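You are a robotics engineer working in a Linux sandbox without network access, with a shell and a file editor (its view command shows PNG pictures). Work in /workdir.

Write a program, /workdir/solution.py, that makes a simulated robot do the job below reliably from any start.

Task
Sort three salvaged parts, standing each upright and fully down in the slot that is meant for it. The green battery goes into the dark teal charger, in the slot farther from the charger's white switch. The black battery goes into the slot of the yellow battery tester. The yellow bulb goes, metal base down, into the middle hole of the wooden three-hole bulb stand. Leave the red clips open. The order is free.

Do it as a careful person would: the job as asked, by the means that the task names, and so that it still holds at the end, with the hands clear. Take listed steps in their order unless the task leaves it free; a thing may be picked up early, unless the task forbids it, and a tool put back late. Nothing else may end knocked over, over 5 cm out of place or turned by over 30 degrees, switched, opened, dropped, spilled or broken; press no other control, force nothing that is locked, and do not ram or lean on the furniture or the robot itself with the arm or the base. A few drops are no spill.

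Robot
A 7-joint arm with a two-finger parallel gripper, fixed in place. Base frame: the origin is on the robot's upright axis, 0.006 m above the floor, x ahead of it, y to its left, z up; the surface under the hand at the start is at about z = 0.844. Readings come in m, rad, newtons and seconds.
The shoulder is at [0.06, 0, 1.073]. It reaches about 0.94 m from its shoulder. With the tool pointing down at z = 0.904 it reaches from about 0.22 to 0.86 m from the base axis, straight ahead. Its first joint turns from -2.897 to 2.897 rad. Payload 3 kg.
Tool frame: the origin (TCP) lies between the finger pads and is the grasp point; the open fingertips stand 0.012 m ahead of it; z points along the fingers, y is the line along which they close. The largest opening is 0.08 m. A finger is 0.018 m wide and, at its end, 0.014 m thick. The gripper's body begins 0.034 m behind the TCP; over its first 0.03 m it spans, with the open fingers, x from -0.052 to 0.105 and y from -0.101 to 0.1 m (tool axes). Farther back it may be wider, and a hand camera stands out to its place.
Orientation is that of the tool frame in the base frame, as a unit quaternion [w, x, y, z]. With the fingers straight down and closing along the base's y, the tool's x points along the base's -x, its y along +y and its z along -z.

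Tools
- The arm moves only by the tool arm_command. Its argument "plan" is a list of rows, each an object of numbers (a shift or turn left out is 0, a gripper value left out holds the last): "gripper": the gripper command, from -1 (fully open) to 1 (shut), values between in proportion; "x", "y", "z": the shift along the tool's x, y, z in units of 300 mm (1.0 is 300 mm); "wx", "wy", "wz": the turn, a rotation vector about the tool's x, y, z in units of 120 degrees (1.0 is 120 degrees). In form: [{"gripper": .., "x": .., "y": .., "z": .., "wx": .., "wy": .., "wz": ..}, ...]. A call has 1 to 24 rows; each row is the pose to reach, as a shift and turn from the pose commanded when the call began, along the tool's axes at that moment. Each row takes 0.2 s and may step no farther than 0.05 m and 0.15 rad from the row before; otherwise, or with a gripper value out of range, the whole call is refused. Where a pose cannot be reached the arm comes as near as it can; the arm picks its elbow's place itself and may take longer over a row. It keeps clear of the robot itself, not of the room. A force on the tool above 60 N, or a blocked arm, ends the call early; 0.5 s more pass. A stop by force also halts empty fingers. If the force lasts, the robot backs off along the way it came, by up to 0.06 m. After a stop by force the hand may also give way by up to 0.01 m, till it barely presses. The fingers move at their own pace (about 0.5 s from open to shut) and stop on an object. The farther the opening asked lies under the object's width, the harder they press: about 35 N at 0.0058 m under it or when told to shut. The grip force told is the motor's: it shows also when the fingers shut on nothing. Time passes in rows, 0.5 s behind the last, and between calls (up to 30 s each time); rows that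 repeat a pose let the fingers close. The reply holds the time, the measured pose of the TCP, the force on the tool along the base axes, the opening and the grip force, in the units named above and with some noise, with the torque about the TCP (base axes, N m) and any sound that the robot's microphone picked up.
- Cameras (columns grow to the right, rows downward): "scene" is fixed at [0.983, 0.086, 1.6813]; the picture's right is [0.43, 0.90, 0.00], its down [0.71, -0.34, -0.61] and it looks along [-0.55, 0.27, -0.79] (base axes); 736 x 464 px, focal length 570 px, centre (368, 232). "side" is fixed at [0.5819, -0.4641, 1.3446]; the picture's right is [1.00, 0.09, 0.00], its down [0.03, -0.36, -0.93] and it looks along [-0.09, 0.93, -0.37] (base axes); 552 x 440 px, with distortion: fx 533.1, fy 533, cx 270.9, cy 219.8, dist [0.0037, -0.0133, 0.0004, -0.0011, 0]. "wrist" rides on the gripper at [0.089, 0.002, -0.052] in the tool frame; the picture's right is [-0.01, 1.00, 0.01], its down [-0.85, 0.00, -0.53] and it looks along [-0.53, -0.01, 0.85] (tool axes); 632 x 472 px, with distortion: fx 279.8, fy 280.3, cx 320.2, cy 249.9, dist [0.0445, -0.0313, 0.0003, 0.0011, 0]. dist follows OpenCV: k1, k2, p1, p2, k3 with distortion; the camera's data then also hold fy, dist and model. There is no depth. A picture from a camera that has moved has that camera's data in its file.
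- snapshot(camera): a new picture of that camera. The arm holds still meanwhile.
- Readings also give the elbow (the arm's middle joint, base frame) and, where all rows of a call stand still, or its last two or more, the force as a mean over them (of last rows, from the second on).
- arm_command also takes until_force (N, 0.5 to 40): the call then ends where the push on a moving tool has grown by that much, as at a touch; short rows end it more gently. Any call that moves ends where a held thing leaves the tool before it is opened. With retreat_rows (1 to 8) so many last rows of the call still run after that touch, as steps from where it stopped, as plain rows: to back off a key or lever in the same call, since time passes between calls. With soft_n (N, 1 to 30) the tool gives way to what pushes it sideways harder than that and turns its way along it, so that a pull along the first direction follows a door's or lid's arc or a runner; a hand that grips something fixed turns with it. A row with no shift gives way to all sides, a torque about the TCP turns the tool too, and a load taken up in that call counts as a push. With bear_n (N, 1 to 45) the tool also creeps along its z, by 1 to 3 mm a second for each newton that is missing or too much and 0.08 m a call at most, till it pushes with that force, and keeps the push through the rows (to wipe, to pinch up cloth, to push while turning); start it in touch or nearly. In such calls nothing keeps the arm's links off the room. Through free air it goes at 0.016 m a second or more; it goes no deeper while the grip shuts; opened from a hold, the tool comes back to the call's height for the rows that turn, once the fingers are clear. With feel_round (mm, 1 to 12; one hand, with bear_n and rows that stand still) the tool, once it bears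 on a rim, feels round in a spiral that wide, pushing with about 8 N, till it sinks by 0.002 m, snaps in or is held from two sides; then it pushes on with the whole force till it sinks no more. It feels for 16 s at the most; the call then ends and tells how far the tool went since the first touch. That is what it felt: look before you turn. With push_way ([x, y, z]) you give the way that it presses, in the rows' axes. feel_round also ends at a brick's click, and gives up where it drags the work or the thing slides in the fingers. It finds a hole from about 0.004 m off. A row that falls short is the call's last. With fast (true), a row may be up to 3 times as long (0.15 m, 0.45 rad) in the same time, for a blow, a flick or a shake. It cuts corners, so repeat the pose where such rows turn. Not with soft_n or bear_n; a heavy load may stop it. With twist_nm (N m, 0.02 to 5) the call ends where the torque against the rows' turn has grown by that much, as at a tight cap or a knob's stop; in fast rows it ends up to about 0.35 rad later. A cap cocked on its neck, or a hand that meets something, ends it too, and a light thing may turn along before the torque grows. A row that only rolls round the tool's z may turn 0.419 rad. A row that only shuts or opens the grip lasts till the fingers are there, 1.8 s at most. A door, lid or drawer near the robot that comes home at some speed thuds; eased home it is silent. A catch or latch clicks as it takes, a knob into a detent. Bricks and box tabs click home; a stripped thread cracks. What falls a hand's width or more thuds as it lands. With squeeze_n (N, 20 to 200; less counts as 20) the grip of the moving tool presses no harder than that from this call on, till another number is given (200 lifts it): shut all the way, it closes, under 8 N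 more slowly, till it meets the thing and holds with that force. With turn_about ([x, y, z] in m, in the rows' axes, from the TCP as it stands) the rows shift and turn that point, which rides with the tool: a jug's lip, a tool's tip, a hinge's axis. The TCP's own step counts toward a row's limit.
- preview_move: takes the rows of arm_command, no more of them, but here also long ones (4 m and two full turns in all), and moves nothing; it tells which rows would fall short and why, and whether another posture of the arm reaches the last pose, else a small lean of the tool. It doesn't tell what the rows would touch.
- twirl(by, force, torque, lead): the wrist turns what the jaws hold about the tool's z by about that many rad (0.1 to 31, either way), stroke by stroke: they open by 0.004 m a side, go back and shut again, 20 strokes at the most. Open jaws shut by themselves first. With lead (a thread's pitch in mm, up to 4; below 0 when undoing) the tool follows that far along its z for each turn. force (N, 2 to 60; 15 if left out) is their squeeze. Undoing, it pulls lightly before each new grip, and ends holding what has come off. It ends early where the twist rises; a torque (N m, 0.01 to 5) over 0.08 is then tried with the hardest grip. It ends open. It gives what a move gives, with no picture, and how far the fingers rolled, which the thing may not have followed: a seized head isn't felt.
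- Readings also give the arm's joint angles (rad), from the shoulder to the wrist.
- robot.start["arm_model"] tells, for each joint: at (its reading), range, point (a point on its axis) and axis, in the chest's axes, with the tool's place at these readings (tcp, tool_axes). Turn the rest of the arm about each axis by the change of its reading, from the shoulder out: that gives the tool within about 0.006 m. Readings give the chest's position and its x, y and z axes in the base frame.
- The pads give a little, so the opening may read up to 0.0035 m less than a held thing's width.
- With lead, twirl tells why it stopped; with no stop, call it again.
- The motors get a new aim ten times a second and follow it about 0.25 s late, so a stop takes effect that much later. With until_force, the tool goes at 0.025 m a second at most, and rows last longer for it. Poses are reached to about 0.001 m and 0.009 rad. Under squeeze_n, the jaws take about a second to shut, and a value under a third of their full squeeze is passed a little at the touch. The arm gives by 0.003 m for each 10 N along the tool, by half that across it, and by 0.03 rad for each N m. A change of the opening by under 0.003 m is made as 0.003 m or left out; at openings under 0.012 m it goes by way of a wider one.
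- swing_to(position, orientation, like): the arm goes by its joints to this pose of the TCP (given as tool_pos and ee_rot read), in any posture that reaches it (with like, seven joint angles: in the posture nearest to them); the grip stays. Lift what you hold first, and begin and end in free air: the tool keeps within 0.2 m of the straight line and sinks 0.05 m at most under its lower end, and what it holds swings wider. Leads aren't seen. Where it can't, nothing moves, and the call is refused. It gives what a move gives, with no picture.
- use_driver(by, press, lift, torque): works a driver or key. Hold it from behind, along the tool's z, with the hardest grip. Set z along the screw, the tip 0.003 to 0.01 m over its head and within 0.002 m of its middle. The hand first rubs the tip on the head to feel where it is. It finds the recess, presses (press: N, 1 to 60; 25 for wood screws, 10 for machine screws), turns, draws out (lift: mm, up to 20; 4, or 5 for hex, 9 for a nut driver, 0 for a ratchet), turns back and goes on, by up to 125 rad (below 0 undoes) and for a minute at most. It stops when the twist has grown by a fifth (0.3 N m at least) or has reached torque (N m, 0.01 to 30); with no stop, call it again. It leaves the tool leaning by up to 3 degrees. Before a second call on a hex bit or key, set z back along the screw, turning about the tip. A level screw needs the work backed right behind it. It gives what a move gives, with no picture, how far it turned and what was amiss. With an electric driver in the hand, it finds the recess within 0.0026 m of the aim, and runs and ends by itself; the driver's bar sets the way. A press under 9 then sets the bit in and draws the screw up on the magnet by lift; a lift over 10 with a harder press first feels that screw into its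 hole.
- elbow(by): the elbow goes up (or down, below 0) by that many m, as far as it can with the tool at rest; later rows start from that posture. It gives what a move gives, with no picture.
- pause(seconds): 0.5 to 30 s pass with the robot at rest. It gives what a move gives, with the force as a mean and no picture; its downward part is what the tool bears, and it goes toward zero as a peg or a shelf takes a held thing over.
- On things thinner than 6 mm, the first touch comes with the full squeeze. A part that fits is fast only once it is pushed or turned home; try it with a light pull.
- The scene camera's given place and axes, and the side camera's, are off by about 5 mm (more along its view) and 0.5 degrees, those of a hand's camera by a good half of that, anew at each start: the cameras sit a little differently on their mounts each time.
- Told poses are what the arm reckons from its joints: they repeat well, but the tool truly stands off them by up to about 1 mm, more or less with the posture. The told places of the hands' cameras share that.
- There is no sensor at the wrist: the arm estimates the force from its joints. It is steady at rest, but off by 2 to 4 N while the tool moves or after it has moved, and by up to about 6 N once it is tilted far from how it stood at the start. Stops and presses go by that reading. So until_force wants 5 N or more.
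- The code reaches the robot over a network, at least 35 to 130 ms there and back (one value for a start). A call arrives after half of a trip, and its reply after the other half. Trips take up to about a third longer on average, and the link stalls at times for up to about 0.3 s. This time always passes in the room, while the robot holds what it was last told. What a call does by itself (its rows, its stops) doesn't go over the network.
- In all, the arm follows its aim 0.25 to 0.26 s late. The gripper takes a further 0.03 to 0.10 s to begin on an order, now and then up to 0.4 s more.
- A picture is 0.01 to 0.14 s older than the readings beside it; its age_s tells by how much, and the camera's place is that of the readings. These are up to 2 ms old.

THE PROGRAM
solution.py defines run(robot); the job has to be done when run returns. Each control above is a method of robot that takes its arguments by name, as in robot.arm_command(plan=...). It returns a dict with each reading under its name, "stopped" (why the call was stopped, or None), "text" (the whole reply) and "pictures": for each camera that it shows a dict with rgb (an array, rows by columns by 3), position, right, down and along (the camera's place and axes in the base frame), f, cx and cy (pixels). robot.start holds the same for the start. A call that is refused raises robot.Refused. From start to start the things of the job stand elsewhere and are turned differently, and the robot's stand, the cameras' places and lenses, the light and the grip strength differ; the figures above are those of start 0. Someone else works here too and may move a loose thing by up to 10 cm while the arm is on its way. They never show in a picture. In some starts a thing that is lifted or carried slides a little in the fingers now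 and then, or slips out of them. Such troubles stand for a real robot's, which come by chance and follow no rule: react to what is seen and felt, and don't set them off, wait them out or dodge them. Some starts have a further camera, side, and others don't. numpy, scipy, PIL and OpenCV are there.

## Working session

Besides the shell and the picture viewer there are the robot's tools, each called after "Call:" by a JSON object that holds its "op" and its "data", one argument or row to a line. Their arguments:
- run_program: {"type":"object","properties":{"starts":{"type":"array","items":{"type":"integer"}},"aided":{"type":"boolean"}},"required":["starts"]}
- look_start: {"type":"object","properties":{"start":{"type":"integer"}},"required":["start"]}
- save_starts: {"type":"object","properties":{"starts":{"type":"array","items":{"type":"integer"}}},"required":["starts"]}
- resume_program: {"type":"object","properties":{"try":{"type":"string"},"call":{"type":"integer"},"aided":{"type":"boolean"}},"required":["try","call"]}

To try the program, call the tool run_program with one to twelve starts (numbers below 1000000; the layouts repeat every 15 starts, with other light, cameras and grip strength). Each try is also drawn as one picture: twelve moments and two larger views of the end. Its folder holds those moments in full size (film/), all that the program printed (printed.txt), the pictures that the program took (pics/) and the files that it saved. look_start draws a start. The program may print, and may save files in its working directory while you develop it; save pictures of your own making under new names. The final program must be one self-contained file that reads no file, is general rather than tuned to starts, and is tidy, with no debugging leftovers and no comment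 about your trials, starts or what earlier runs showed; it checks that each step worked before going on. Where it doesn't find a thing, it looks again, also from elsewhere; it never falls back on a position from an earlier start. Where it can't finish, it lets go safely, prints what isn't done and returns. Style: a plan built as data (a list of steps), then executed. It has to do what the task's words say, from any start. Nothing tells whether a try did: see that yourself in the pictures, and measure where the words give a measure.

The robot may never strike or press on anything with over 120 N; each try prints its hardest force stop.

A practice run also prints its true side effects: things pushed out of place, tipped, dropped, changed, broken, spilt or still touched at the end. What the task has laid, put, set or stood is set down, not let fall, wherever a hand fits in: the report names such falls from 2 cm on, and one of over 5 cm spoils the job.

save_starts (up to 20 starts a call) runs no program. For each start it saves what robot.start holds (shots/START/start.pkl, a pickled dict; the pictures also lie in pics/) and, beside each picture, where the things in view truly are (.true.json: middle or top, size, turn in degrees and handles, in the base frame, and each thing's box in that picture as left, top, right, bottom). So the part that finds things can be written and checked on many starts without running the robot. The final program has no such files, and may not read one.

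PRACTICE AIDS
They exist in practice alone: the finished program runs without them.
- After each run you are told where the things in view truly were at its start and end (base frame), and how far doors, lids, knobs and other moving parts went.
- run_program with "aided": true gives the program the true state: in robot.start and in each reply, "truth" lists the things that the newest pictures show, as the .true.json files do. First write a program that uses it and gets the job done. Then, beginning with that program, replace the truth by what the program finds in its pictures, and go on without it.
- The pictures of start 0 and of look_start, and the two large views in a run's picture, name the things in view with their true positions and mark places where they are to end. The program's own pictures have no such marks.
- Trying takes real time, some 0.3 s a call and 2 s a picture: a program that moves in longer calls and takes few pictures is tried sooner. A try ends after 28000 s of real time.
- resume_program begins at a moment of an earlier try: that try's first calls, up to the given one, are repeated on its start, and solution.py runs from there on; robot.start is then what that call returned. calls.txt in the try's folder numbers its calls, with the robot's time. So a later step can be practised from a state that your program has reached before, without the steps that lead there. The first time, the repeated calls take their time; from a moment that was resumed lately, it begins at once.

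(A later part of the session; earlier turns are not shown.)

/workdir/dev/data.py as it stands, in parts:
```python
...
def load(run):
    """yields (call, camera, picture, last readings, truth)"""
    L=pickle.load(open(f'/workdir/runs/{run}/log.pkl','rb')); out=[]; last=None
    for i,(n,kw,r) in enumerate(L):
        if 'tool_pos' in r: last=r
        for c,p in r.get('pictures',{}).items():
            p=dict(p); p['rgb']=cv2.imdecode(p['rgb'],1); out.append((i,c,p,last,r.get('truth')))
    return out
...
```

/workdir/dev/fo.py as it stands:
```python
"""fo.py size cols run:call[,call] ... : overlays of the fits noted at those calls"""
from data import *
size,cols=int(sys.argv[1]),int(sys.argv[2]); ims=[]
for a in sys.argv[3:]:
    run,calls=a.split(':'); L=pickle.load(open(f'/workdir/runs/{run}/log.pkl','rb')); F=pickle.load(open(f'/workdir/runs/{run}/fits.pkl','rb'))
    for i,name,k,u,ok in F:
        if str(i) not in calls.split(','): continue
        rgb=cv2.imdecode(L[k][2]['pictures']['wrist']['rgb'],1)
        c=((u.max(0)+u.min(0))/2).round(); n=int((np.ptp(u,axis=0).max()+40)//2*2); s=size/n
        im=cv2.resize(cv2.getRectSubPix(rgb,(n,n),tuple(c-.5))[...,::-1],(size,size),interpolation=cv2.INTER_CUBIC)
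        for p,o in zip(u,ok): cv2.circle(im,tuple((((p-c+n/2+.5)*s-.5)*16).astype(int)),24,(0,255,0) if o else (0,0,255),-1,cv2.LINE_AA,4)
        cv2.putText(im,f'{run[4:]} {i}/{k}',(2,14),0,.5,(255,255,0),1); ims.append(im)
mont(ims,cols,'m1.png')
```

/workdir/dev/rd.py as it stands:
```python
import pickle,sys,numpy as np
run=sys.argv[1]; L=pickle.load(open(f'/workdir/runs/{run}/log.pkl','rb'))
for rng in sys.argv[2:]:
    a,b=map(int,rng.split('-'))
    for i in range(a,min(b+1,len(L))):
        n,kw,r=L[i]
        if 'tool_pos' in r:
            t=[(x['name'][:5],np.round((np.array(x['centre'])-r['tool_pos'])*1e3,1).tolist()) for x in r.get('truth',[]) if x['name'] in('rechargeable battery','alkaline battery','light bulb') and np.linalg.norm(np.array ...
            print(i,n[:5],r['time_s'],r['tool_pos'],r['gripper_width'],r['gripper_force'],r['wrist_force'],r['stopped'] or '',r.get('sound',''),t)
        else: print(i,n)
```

```bash
cd /workdir/runs && grep -h "in hand\|short\|TROUBLE\|height\|press\|grip \[" 013_start2/notes.txt | cut -c1-130 | head -32; echo;  grep -h "in hand\|short\|TROUBLE\|height\|press" 013_start49/notes.txt | cut -c1-130 | head -32
```

```text
[29] grip [  0. -34. -90.] 0.63 pick yaw 86
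[37] in hand [ 0.4 -0.6  3.2] [0.3 0.2] support 0.91 ERR [ 0.5 -0.5  0.4]
[41] in hand [ 0.4 -0.8  2.7] [-0.  -0.1] support 0.86 ERR [ 0.5 -0.4  0.2]
[44] short -0.3 True [ 0.   2.3 -0.9] TRUE OFFSET [ 0.  0. 54.] tilt 3
[51] height -0.9
[60] grip [16.   0.  -7.5] 0.54 pick yaw -79
[68] in hand [0.1 0.2 8.9] [ 0.1 -0.1] support 0.93 ERR [ 0.2  0.4 -0.2]
[69] TROUBLE it slid in the fingers
[72] short 0.0 True [-1.2  0.5  1.9] TRUE OFFSET [-10. 267.   1.] tilt 0
[82] grip [16.   0.  -7.5] 0.54 pick yaw -79
[90] in hand [ 3.8  0.1 -7.9] [0.1 0.1] support 0.86 ERR [ 0.3 -0.3 -0.4]
[90] in hand [ 4.1  0.1 -8. ] [ 0.1 -0.2] support 0.92 ERR [ 0.4 -0.3 -0.3]
[93] in hand [ 3.8  0.3 -8.1] [0.1 0. ] support 0.86 ERR [-0.4  0.1 -0.1]
[93] in hand [ 4.1  0.2 -8.2] [ 0.1 -0.4] support 0.90 ERR [-0.3  0.3  0.2]
[96] short 3.4 False [-0.1 -0.3  0.4] TRUE OFFSET [ 0.  1. 29.] tilt 1
[103] height -0.1
[111] grip [34.   0.  -7.5] 0.54 pick yaw -64
[119] in hand [ 2.   0.  -1.9] [ 0.  -4.7] support 0.64 ERR [-2.4 -0.5 22.1]
[120] TROUBLE it slid in the fingers
[123] short 22.3 True [ 0.4 -0.9  3.8] TRUE OFFSET [-130. -241.   -4.] tilt 4
[127] short 22.2 True [-0.6 -1.6  2.3] TRUE OFFSET [-128. -241.   -4.] tilt 4
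[131] short 22.3 True [ 0.4 -2.5  3.6] TRUE OFFSET [-129. -239.   -4.] tilt 4
[135] short 22.1 True [-0.5 -2.8  4. ] TRUE OFFSET [-130. -239.   -4.] tilt 4
[139] short 22.0 True [ 0.4 -2.3  3.4] TRUE OFFSET [-132. -241.   -4.] tilt 4
[143] short 22.0 True [-1.1 -1.1  4.1] TRUE OFFSET [-131. -243.   -4.] tilt 4
[147] short 21.9 True [-0.6 -0.6  3. ] TRUE OFFSET [-129. -243.   -4.] tilt 4
[149] TROUBLE it could not be set down
[152] short 21.9 True [ 0.4 -1.   2.3] TRUE OFFSET [-130. -241.   -4.] tilt 4
[156] short 22.0 True [-1.1 -1.5  4.4] TRUE OFFSET [-128. -241.   -4.] tilt 3
[160] short 22.1 True [ 0.5 -1.7  4.1] TRUE OFFSET [-130. -239.   -4.] tilt 3
[164] short 22.0 True [ 0.7 -2.   4.6] TRUE OFFSET [-132. -240.   -4.] tilt 3
[168] short 21.8 True [ 0.4 -1.7  4.2] TRUE OFFSET [-133. -242.   -4.] tilt 3

[36] in hand [-0.3 -0.4  3. ] [-0.3 -0.2] support 0.89 ERR [ 0.1 -1.8 -0.2]
[39] in hand [-0.1 -0.7  2.9] [0.1 0.1] support 0.88 ERR [ 0.  -0.7  0.1]
[42] short 17.5 True [ 0.4 -2.3  0.8] TRUE OFFSET [-2.  0. 71.] tilt 5
[46] TROUBLE it met the rim of the slot
[48] in hand [-0.4 -0.2  3.3] [ 5.8 -0.5] support 0.79 ERR [ 0.9 -0.8  0.6]
[48] in hand [-0.7 -0.4  4. ] [ 5.8 -0.7] support 0.87 ERR [ 0.7 -0.5 -0. ]
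[51] short -0.5 True [-1.  -1.   0.4] TRUE OFFSET [ 0. -1. 54.] tilt 0
[58] height -0.5
[75] in hand [ 3.5  0.  -8.2] [-0.  -1.9] support 0.83 ERR [-1.1  0.  -0.1]
[75] in hand [ 3.5  0.  -8.2] [-0.  -2.2] support 0.87 ERR [-1.1  0.  -0.1]
[78] in hand [ 4.2 -0.1 -8. ] [-0.1  1.8] support 0.94 ERR [-0.9 -0.6  0.3]
[81] short 2.7 False [-0.8 -0.3 -0.9] TRUE OFFSET [ 1.  0. 29.] tilt 1
[87] height 0.9
[104] in hand [ 3.5 -0.3 -7.2] [-0.  -0.2] support 0.84 ERR [-0.2 -0.8 -0.5]
[108] in hand [ 3.4 -0.2 -7.5] [-0.1  0.3] support 0.82 ERR [-0.2 -1.  -0.4]
[111] short 2.7 False [ 0.2 -0.1 -1.7] TRUE OFFSET [ 1. -1. 28.] tilt 0
[118] height 0.8
```

```bash
cd /workdir/dev; python3 rd.py 013_start2 117-121 | cut -c1-150;  python3 rd.py 013_start49 38-41 | cut -c1-150; grep -h "mount\|measure bulb" ../runs/013_start49/notes.txt | cut -c1-150 | grep -v "support 0.[0-4]"; python3 - <<'E'
import pickle,glob
for f in sorted(glob.glob('../runs/01[1-3]*/log.pkl')):
    L=pickle.load(open(f,'rb')); T={}
    for n,kw,r in L:
        for t in r.get('truth',[]):
            if t['name']=='light bulb' and 'middle bulb stand hole' in T and abs(t['centre'][0]-T['middle bulb stand hole']['top'][0])+abs(t['centre'][1]-T['middle bulb stand hole']['top'][1])>.02: continue
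            T[t['name']]=t
    print(f[8:19],[T[k]['tilt'] for k in('rechargeable battery','alkaline battery','light bulb')],end='; ')
E
python3 fo.py 400 3 013_start2:119 013_start49:39
```

```text
117 arm_c 214.9 [0.2976, 0.5615, 0.8902] 0.0134 60.1 [0.3, -1.8, 2.2]   [('recha', [1.4, -0.5, -7.2])]
118 arm_c 216.4 [0.2973, 0.5616, 0.9232] 0.0119 60.0 [-0.3, -2.3, 2.8]   [('recha', [1.7, 0.4, -36.2])]
119 snapshot
120 snapshot
121 arm_c 217.8 [0.2984, 0.5615, 0.9234] 0.0119 59.8 [0.5, -1.2, 2.2]   [('recha', [4.6, 0.5, -35.4])]
38 swing 106.5 [0.629, -0.02, 1.061] 0.0598 62.4 [-0.6, -0.4, -0.4]   [('light', [-1.0, 1.0, -26.0])]
39 snapshot
40 arm_c 110.2 [0.6286, -0.0196, 0.978] 0.0592 58.6 [-1.0, -0.7, 0.3]   [('light', [-4.6, 2.6, -27.0]), ('light', [5.4, 66.6, -63.0]), ('light', [-6.6
41 arm_c 112.4 [0.6289, -0.0202, 0.9588] 0.0592 58.9 [0.4, -2.3, 0.8] stopped in row 8: the force on the tool changed by as much as was asked; the com
[9] mount [ 0.5    2.322 -0.56   5.002 -1.506  3.438] [0.364 0.364]
[16] mount [ 0.346  2.31  -0.541  4.855 -0.642  2.865] [0.273 0.386 0.896] ERR [ 0.3 -1.   0.7]
[24] measure bulb stand 2 [ 0.628 -0.02   0.862] moved [ 2.1 -0.1  0.5] support 0.97  ERR [-0.4 -1.7  1.5]
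[24] measure bulb stand 2 [ 0.628 -0.02   0.862] moved [ 2.1  1.9 -0.2] support 0.97  ERR [-0.4 -1.7  1.5]
[39] measure bulb stand 1 [ 0.628 -0.02   0.863] moved [0.5 0.  0.3] support 0.99  ERR [ 0.1 -1.7  1.8]
[48] measure bulb stand 1 [ 0.628 -0.019  0.863] moved [-0.1  0.3  0.4] support 0.98  ERR [ 0.5 -1.4  1.8]
011_start46 [0, 0, 0]; 011_start47 [0, 0, 0]; 011_start48 [0, 0, 0]; 011_start49 [0, 0, 0]; 011_start52 [0, 0, 0]; 011_start53 [0, 0, 0]; 012_start49 [0, 0, 14]; 012_start55 [0, 0, 0]; 012_start56 [0, 90, 0]; 012_start57 [0, 1, 0]; 012_start58 [1, 0, 0]; 012_start59 [0, 0, 0]; 013_start2/ [0, 3, 3]; 013_start49 [4, 4, 0]; 013_start56 [1, 0, 0]; 
```

View /workdir/dev/m1.png

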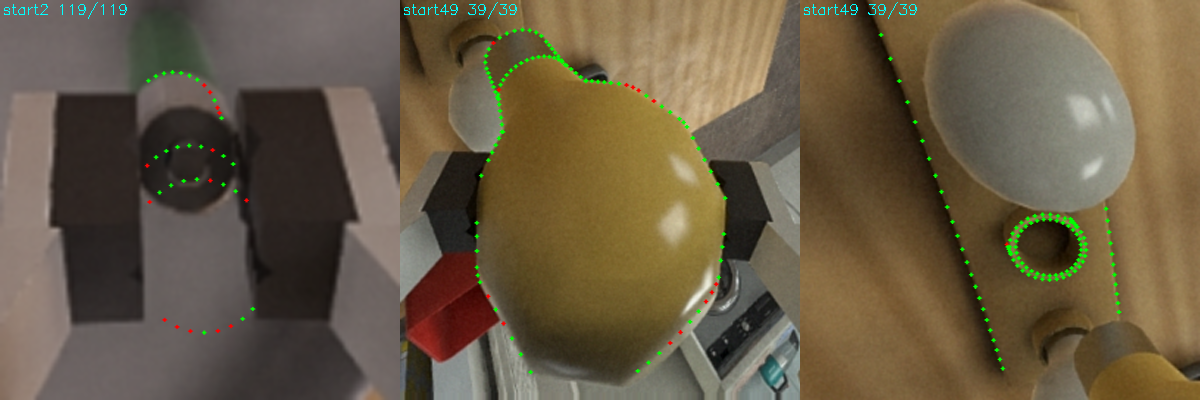

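```bash
cd /workdir/dev; ls; wc -l parts/*; cat build.sh; cat ed.py; cat parts/a_head*
```

```text
ba.py
build.sh
data.py
dims.json
dims.py
ed.py
fo.py
head.py
lib.py
m1.png
m2.png
m3.png
mont.py
o1
o2
old_e_find.py
ov.py
parts
parts_v1
pv.py
rd.py
sim.py
t1.py
t10.py
t11.py
t2.py
t3.py
t4.py
t5.py
t6.py
t7.py
t8.py
t9.py
tab.py
tab2.py
tc.py
x_aided.py
  113 parts/a_head.py
  188 parts/b_arm.py
   42 parts/c_view.py
  197 parts/d_edges.py
  103 parts/e_shapes.py
  249 parts/f_find.py
   84 parts/g_bench.py
  132 parts/h_mover.py
  405 parts/i_worker.py
   50 parts/j_plan.py
   61 parts/z_log.py
 1624 total
cd /workdir/dev
if [ "$1" = final ]; then cat parts/[a-j]_*.py | grep -v '^ *note(' > ../solution.py; else cat parts/[a-j]_*.py parts/z_log.py > ../solution.py; fi
python3 -c "import sys; sys.path.insert(0,'/workdir'); sys.dont_write_bytecode=True; import solution" && wc -l ../solution.py
def sub(f,*pairs):
    s=open(f'parts/{f}.py').read()
    for a,b in zip(pairs[::2],pairs[1::2]):
        assert a in s,(f,a); s=s.replace(a,b)
    open(f'parts/{f}.py','w').write(s)
def span(f,a,b,new):
    s=open(f'parts/{f}.py').read(); i=s.index(a); j=s.index(b,i) if b else len(s); open(f'parts/{f}.py','w').write(s[:i]+new+s[j:])
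"""Stands two batteries and a bulb upright in the holders meant for them."""
import itertools
from collections import Counter, namedtuple
from contextlib import suppress
from functools import partial
from operator import attrgetter

import cv2
import numpy as np
from scipy import ndimage
from scipy.optimize import least_squares
from scipy.spatial.transform import Rotation

UP = np.array([0.0, 0.0, 1.0])
Pose = namedtuple("Pose", "p R")
NO_SPHERES = np.zeros((0, 4))


class Trouble(Exception):
    """A step did not work out."""


class NoWay(Trouble):
    """The arm cannot get there."""


class PartLost(Trouble):
    """The part is no longer where it should be, so its handling has to begin anew."""


# ---------------------------------------------------------------- geometry

def unit(v):
    return v / np.linalg.norm(v, axis=-1, keepdims=True)


def ramp(value, nought, one):
    return np.clip((value - nought) / (one - nought), 0, 1)


def turn(vector):
    """The rotation matrix of a rotation vector."""
    return cv2.Rodrigues(np.asarray(vector, float))[0]


def turn_vector(matrix):
    return Rotation.from_matrix(matrix).as_rotvec()


def heading(angle):
    return np.array([np.cos(angle), np.sin(angle), 0.0])


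def bearing(v):
    return np.arctan2(v[1], v[0])


def wrapped(angle):
    return (angle + np.pi) % (2 * np.pi) - np.pi


def apart(a, b):
    return np.linalg.norm(a - b, axis=-1)


def least_turn(a, b):
    """The least turn that takes one direction to another."""
    return Rotation.align_vectors([b], [a])[0].as_matrix()


def upright(pose):
    return pose.R[2, 2] > 0.9


def shifted(pose, by):
    return Pose(pose.p + by, pose.R)


def compose(outer, inner):
    return Pose(outer.p + outer.R @ inner.p, outer.R @ inner.R)


def invert(pose):
    return Pose(-pose.R.T @ pose.p, pose.R.T)


def hand_axes(yaw, pitch=0.0, roll=0.0):
    """Fingers down with the camera toward yaw; pitch raises the camera, roll a finger."""
    x = heading(yaw)
    return np.column_stack([x, np.cross(-UP, x), -UP]) @ turn([0, pitch, 0]) @ turn([roll, 0, 0])


def fingertip_depth(axes):
    """How far the fingers' lowest corner lies under the grasp point."""
    return np.abs(axes[2]) @ [0.009, 0, 0.012]


def beads(a, b, radius, gap):
    """Spheres (x, y, z, radius) strung from a to b."""
    count = int(np.ceil(np.linalg.norm(np.subtract(b, a)) / gap)) + 1
    return np.column_stack([np.linspace(a, b, count), np.full(count, radius)])


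def slab(corner, side_a, side_b, radius, gap):
    """Spheres that cover a rectangle."""
    return np.vstack([beads(s[:3], s[:3] + side_b, radius, gap)
                      for s in beads(corner, np.add(corner, side_a), radius, gap)])


def placed(spheres, pose):
    return np.column_stack([spheres[:, :3] @ pose.R.T + pose.p, spheres[:, 3]])
```

```bash
cd /workdir/dev; cat parts/b_arm* parts/c_view*
```

```text
# ---------------------------------------------------------------- the arm

class Kinematics:
    """Forward and inverse kinematics from the robot's own arm model."""

    LEAST_ELBOW_BEND = 0.68
    LIMIT_MARGIN = 0.08

    def __init__(self, start):
        model = start["arm_model"]
        chest = Pose(np.array(start["chest position"]), np.array(start["chest axes"]).T)
        self.zero = np.array(model["at"])
        self.points = np.array(model["point"]) @ chest.R.T + chest.p
        self.axes = unit(np.array(model["axis"]) @ chest.R.T)
        self.tool = Pose(chest.R @ model["tcp"] + chest.p, chest.R @ np.array(model["tool_axes"]).T)
        self.shoulder = self.points[0]
        self.low, self.high = (np.array(model["range"]) + [self.LIMIT_MARGIN, -self.LIMIT_MARGIN]).T
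        self.low[3] = self.LEAST_ELBOW_BEND
        self.easy_low = np.maximum(self.low + 0.2, [-np.inf, -np.inf, -0.5, -np.inf, -1.0, 0.3, -np.inf])
        self.easy_high = np.minimum(self.high - 0.2, [np.inf, np.inf, 0.5, np.inf, 1.0, np.inf, np.inf])

    def strain(self, joints):
        """How awkward a posture is: near a limit, twisted, or with the wrist almost straight."""
        return np.inf if joints is None else np.abs(joints - np.clip(joints, self.easy_low, self.easy_high)).sum()

    def forward(self, joints):
        """The tool's pose, and a point on and the direction of each joint's axis."""
        R, p = np.eye(3), np.zeros(3)
        points, axes = [], []
        for point, axis, angle in zip(self.points, self.axes, joints - self.zero):
            points.append(R @ point + p)
            axes.append(R @ axis)
            R = R @ turn(axis * angle)
            p = points[-1] - R @ point
        return Pose(R @ self.tool.p + p, R @ self.tool.R), np.array(points), np.array(axes)

    def posture(self, pose):
        """The easiest joint angles, with the elbow up, that reach the pose, or None."""
        wrist = pose.p - 0.25 * pose.R[:, 2] - self.shoulder
        middle = (self.low[6] + self.high[6]) / 2
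        found = []
        for swivel in (0.0, 0.6, -0.6):
            seed = np.array([bearing(wrist) - swivel, 0.3, swivel, 1.9, 0.0, 0.9, 0.0])
            x = self.forward(seed)[0].R.T @ pose.R[:, 0]
            seed[6] = middle + wrapped(bearing(x) - middle)
            joints = self.inverse(pose, seed)
            if joints is not None:
                found.append(joints)
                if self.strain(joints) < 0.1:
                    break
        return min(found, key=self.strain, default=None)

    def inverse(self, pose, seed):
        """Joint angles near the seed that reach the pose, or None."""
        joints = np.clip(seed, self.low, self.high)
        for _ in range(25):
            at, points, axes = self.forward(joints)
            miss = np.r_[pose.p - at.p, 0.3 * turn_vector(pose.R @ at.R.T)]
            if np.linalg.norm(miss) < 2e-4:
                return joints
            jacobian = np.vstack([np.cross(axes, at.p - points).T, 0.3 * axes.T])
            ease = np.array([1, 1, 0.03, 1, 1, 1, 1.0])
            for _ in range(2):
                step = ease * (jacobian.T @ np.linalg.solve(jacobian * ease @ jacobian.T + 1e-4 * np.eye(6), miss))
                ease[(joints <= self.low) & (step < 0) | (joints >= self.high) & (step > 0)] = 0
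            joints = np.clip(joints + step * min(1, 0.4 / np.abs(step).max()), self.low, self.high)
        return None


def hand_boxes(opening):
    """The hand as boxes (least and greatest corner) in the tool frame."""
    half = opening / 2
    boxes = [((-0.021, -0.103, -0.06), (0.021, 0.103, -0.035)),
             ((-0.031, -0.103, -0.112), (0.031, 0.103, -0.06)),
             ((-0.052, -0.02, -0.085), (0.0, 0.02, -0.04)),
             ((0.0, -0.015, -0.105), (0.085, 0.015, -0.065)),
             ((0.074, -0.02, -0.085), (0.116, 0.02, -0.04))]
    for side in (1, -1):
        for outer, back, front in ((0.014, -0.012, 0.012), (0.026, -0.04, -0.012)):
            near, far = sorted((side * half, side * (half + outer)))
            boxes.append(((-0.009, near, back), (0.009, far, front)))
    return np.array(boxes)


class Room:
    """What the arm has to keep off: spheres, and the table top."""

    def __init__(self, spheres, table):
        self.spheres, self.table = spheres, table

    def hand_gap(self, pose, opening):
        boxes = hand_boxes(opening)
        middle, half = boxes.mean(axis=1), (boxes[:, 1] - boxes[:, 0]) / 2
        above = pose.p[2] + (middle @ pose.R[2] - half @ np.abs(pose.R[2])).min() - self.table
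        near = self.spheres[apart(self.spheres[:, :3], pose.p) < 0.25]
        local = (near[:, :3] - pose.p) @ pose.R
        outside = np.maximum(np.abs(local[:, None] - middle) - half, 0)
        return (np.linalg.norm(outside, axis=2).min(axis=1) - near[:, 3]).min(initial=above)

    def spheres_gap(self, spheres):
        between = apart(spheres[:, None, :3], self.spheres[:, :3])
        above = (spheres[:, 2] - spheres[:, 3]).min(initial=np.inf) - self.table
        return (between - spheres[:, 3:] - self.spheres[:, 3]).min(initial=above)

    def links_gap(self, kinematics, joints):
        tool, points, axes = kinematics.forward(joints)
        wrist, back = points[5], -tool.R[:, 2]
        return self.spheres_gap(np.vstack([
            beads(tool.p + 0.15 * back, tool.p + 0.26 * back, 0.052, 0.03),
            beads(wrist - 0.05 * axes[5], wrist + 0.05 * axes[5], 0.06, 0.05),
            beads(wrist, points[3], 0.065, 0.08),
            placed(np.array([[0.04, -0.04, -0.135, 0.035], [0.0, -0.06, -0.135, 0.035]]), tool)]))


class Arm:
    """Moves the robot and keeps its latest readings."""

    OPEN = 0.08

    def __init__(self, robot):
        self.robot = robot
        self.kinematics = Kinematics(robot.start)
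        self.reply = robot.start
        self.aim = self.pose

    @property
    def pose(self):
        w, x, y, z = self.reply["ee_rot"]
        return Pose(np.array(self.reply["tool_pos"]), Rotation.from_quat([x, y, z, w]).as_matrix())

    @property
    def joints(self):
        return np.array(self.reply["joint angles"])

    @property
    def opening(self):
        return self.reply["gripper_width"]

    @property
    def force(self):
        return np.array(self.reply["wrist_force"])

    def call(self, control, aim, **arguments):
        """Runs one control; tells why it was stopped, if it was."""
        try:
            self.reply = getattr(self.robot, control)(**arguments)
        except self.robot.Refused as refusal:
            raise NoWay(f"the robot refused a move ({refusal})") from refusal
        self.aim = self.pose if self.reply["stopped"] else aim
        return self.reply["stopped"]

    def line(self, goal, step=0.03, **options):
        """Goes straight to the goal, by the given length per row."""
        shift = self.aim.R.T @ (goal.p - self.aim.p)
        twist = turn_vector(self.aim.R.T @ goal.R)
        count = int(np.clip(np.ceil(max(np.linalg.norm(shift) / step, np.linalg.norm(twist) / 0.12)), 1, 24))
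        whole = np.r_[shift / 0.3, twist / np.radians(120)]
        rows = [dict(zip(("x", "y", "z", "wx", "wy", "wz"), (whole * k / count).tolist()))
                for k in range(1, count + 1)]
        return self.call("arm_command", goal, plan=rows, **options)

    def feel(self, goal, force):
        """Shifts slowly to the goal; tells whether that much force stopped it on the way."""
        start = self.aim
        stopped = self.line(goal, step=0.004, until_force=force)
        if stopped:
            way = unit(goal.p - start.p)
            self.aim = Pose(start.p + way * (way @ (self.pose.p - start.p)), goal.R)
        return bool(stopped)

    def press_down(self, height, force):
        """Presses down, a little harder each time, till the tool is that low or pushes that hard."""
        start, at_rest = self.aim, self.force[2]
        for _ in range(14):
            if self.pose.p[2] < height or abs(self.force[2] - at_rest) > force or self.line(shifted(self.aim, -0.004 * UP)):
                break
            note("press", (self.pose.p - start.p) * 1e3, self.force)
        self.line(shifted(start, (self.pose.p[2] - start.p[2]) * UP), step=0.015)

    def swing(self, goal, joints):
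        x, y, z, w = Rotation.from_matrix(goal.R).as_quat().tolist()
        return self.call("swing_to", goal, position=goal.p.tolist(), orientation=[w, x, y, z], like=joints.tolist())

    def fingers(self, opening, **options):
        command = float(np.clip(1 - 2 * opening / self.OPEN, -1, 1))
        return self.call("arm_command", self.aim, plan=[{"gripper": command}] * 2, **options)


# ---------------------------------------------------------------- cameras

class View:
    """One picture with its camera; a wrist picture also knows the hand's state and its load."""

    def __init__(self, picture, tool=None, opening=None, load=NO_SPHERES):
        self.rgb = np.ascontiguousarray(picture["rgb"], dtype=np.uint8)
        self.smooth = cv2.GaussianBlur(self.rgb.astype(np.float32), (0, 0), 0.6)
        self.grain = np.percentile(np.linalg.norm(np.gradient(self.smooth[::4], axis=1), axis=2), 30)
        self.size = np.array(self.rgb.shape[1::-1])
        self.focal = np.array([picture["f"], picture.get("fy", picture["f"])])
        self.centre = np.array([picture["cx"], picture["cy"]]) - 0.5
        self.dist = np.array(picture.get("dist", np.zeros(5)), float)
        axes = np.column_stack([picture["right"], picture["down"], picture["along"]])
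        self.told = self.camera = Pose(np.array(picture["position"], float), axes)
        self.tool, self.opening, self.load = tool, opening, load

    def correct(self, mount):
        """Applies a shift and a turn, both in the camera's axes, to its told place."""
        self.camera = Pose(self.told.p + self.told.R @ mount[:3], self.told.R @ turn(mount[3:]))

    def project(self, points):
        """Pixels of points in the base frame; far off the picture where they cannot be seen."""
        local = (points - self.camera.p) @ self.camera.R
        depth = np.maximum(local[..., 2], 1e-6)
        x, y = local[..., 0] / depth, local[..., 1] / depth
        k1, k2, p1, p2, k3 = self.dist
        r2 = np.minimum(x * x + y * y, 9.0)
        radial = 1 + r2 * (k1 + r2 * (k2 + r2 * k3))
        bent = np.stack([x * radial + 2 * p1 * x * y + p2 * (r2 + 2 * x * x),
                         y * radial + 2 * p2 * x * y + p1 * (r2 + 2 * y * y)], axis=-1)
        sane = (r2 < 4.0) & (1 + r2 * (3 * k1 + r2 * (5 * k2 + r2 * 7 * k3)) > 0.6)
        return np.where(sane[..., None], bent * self.focal + self.centre, -1e3)

    def colours(self, pixels):
        """The picture's colours at a table of pixels."""
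        return cv2.remap(self.smooth, pixels.astype(np.float32), None, cv2.INTER_CUBIC, borderMode=cv2.BORDER_REPLICATE)

    def shows(self, pixels, border=3):
        return np.all((pixels >= border) & (pixels <= self.size - 1 - border), axis=-1)
```

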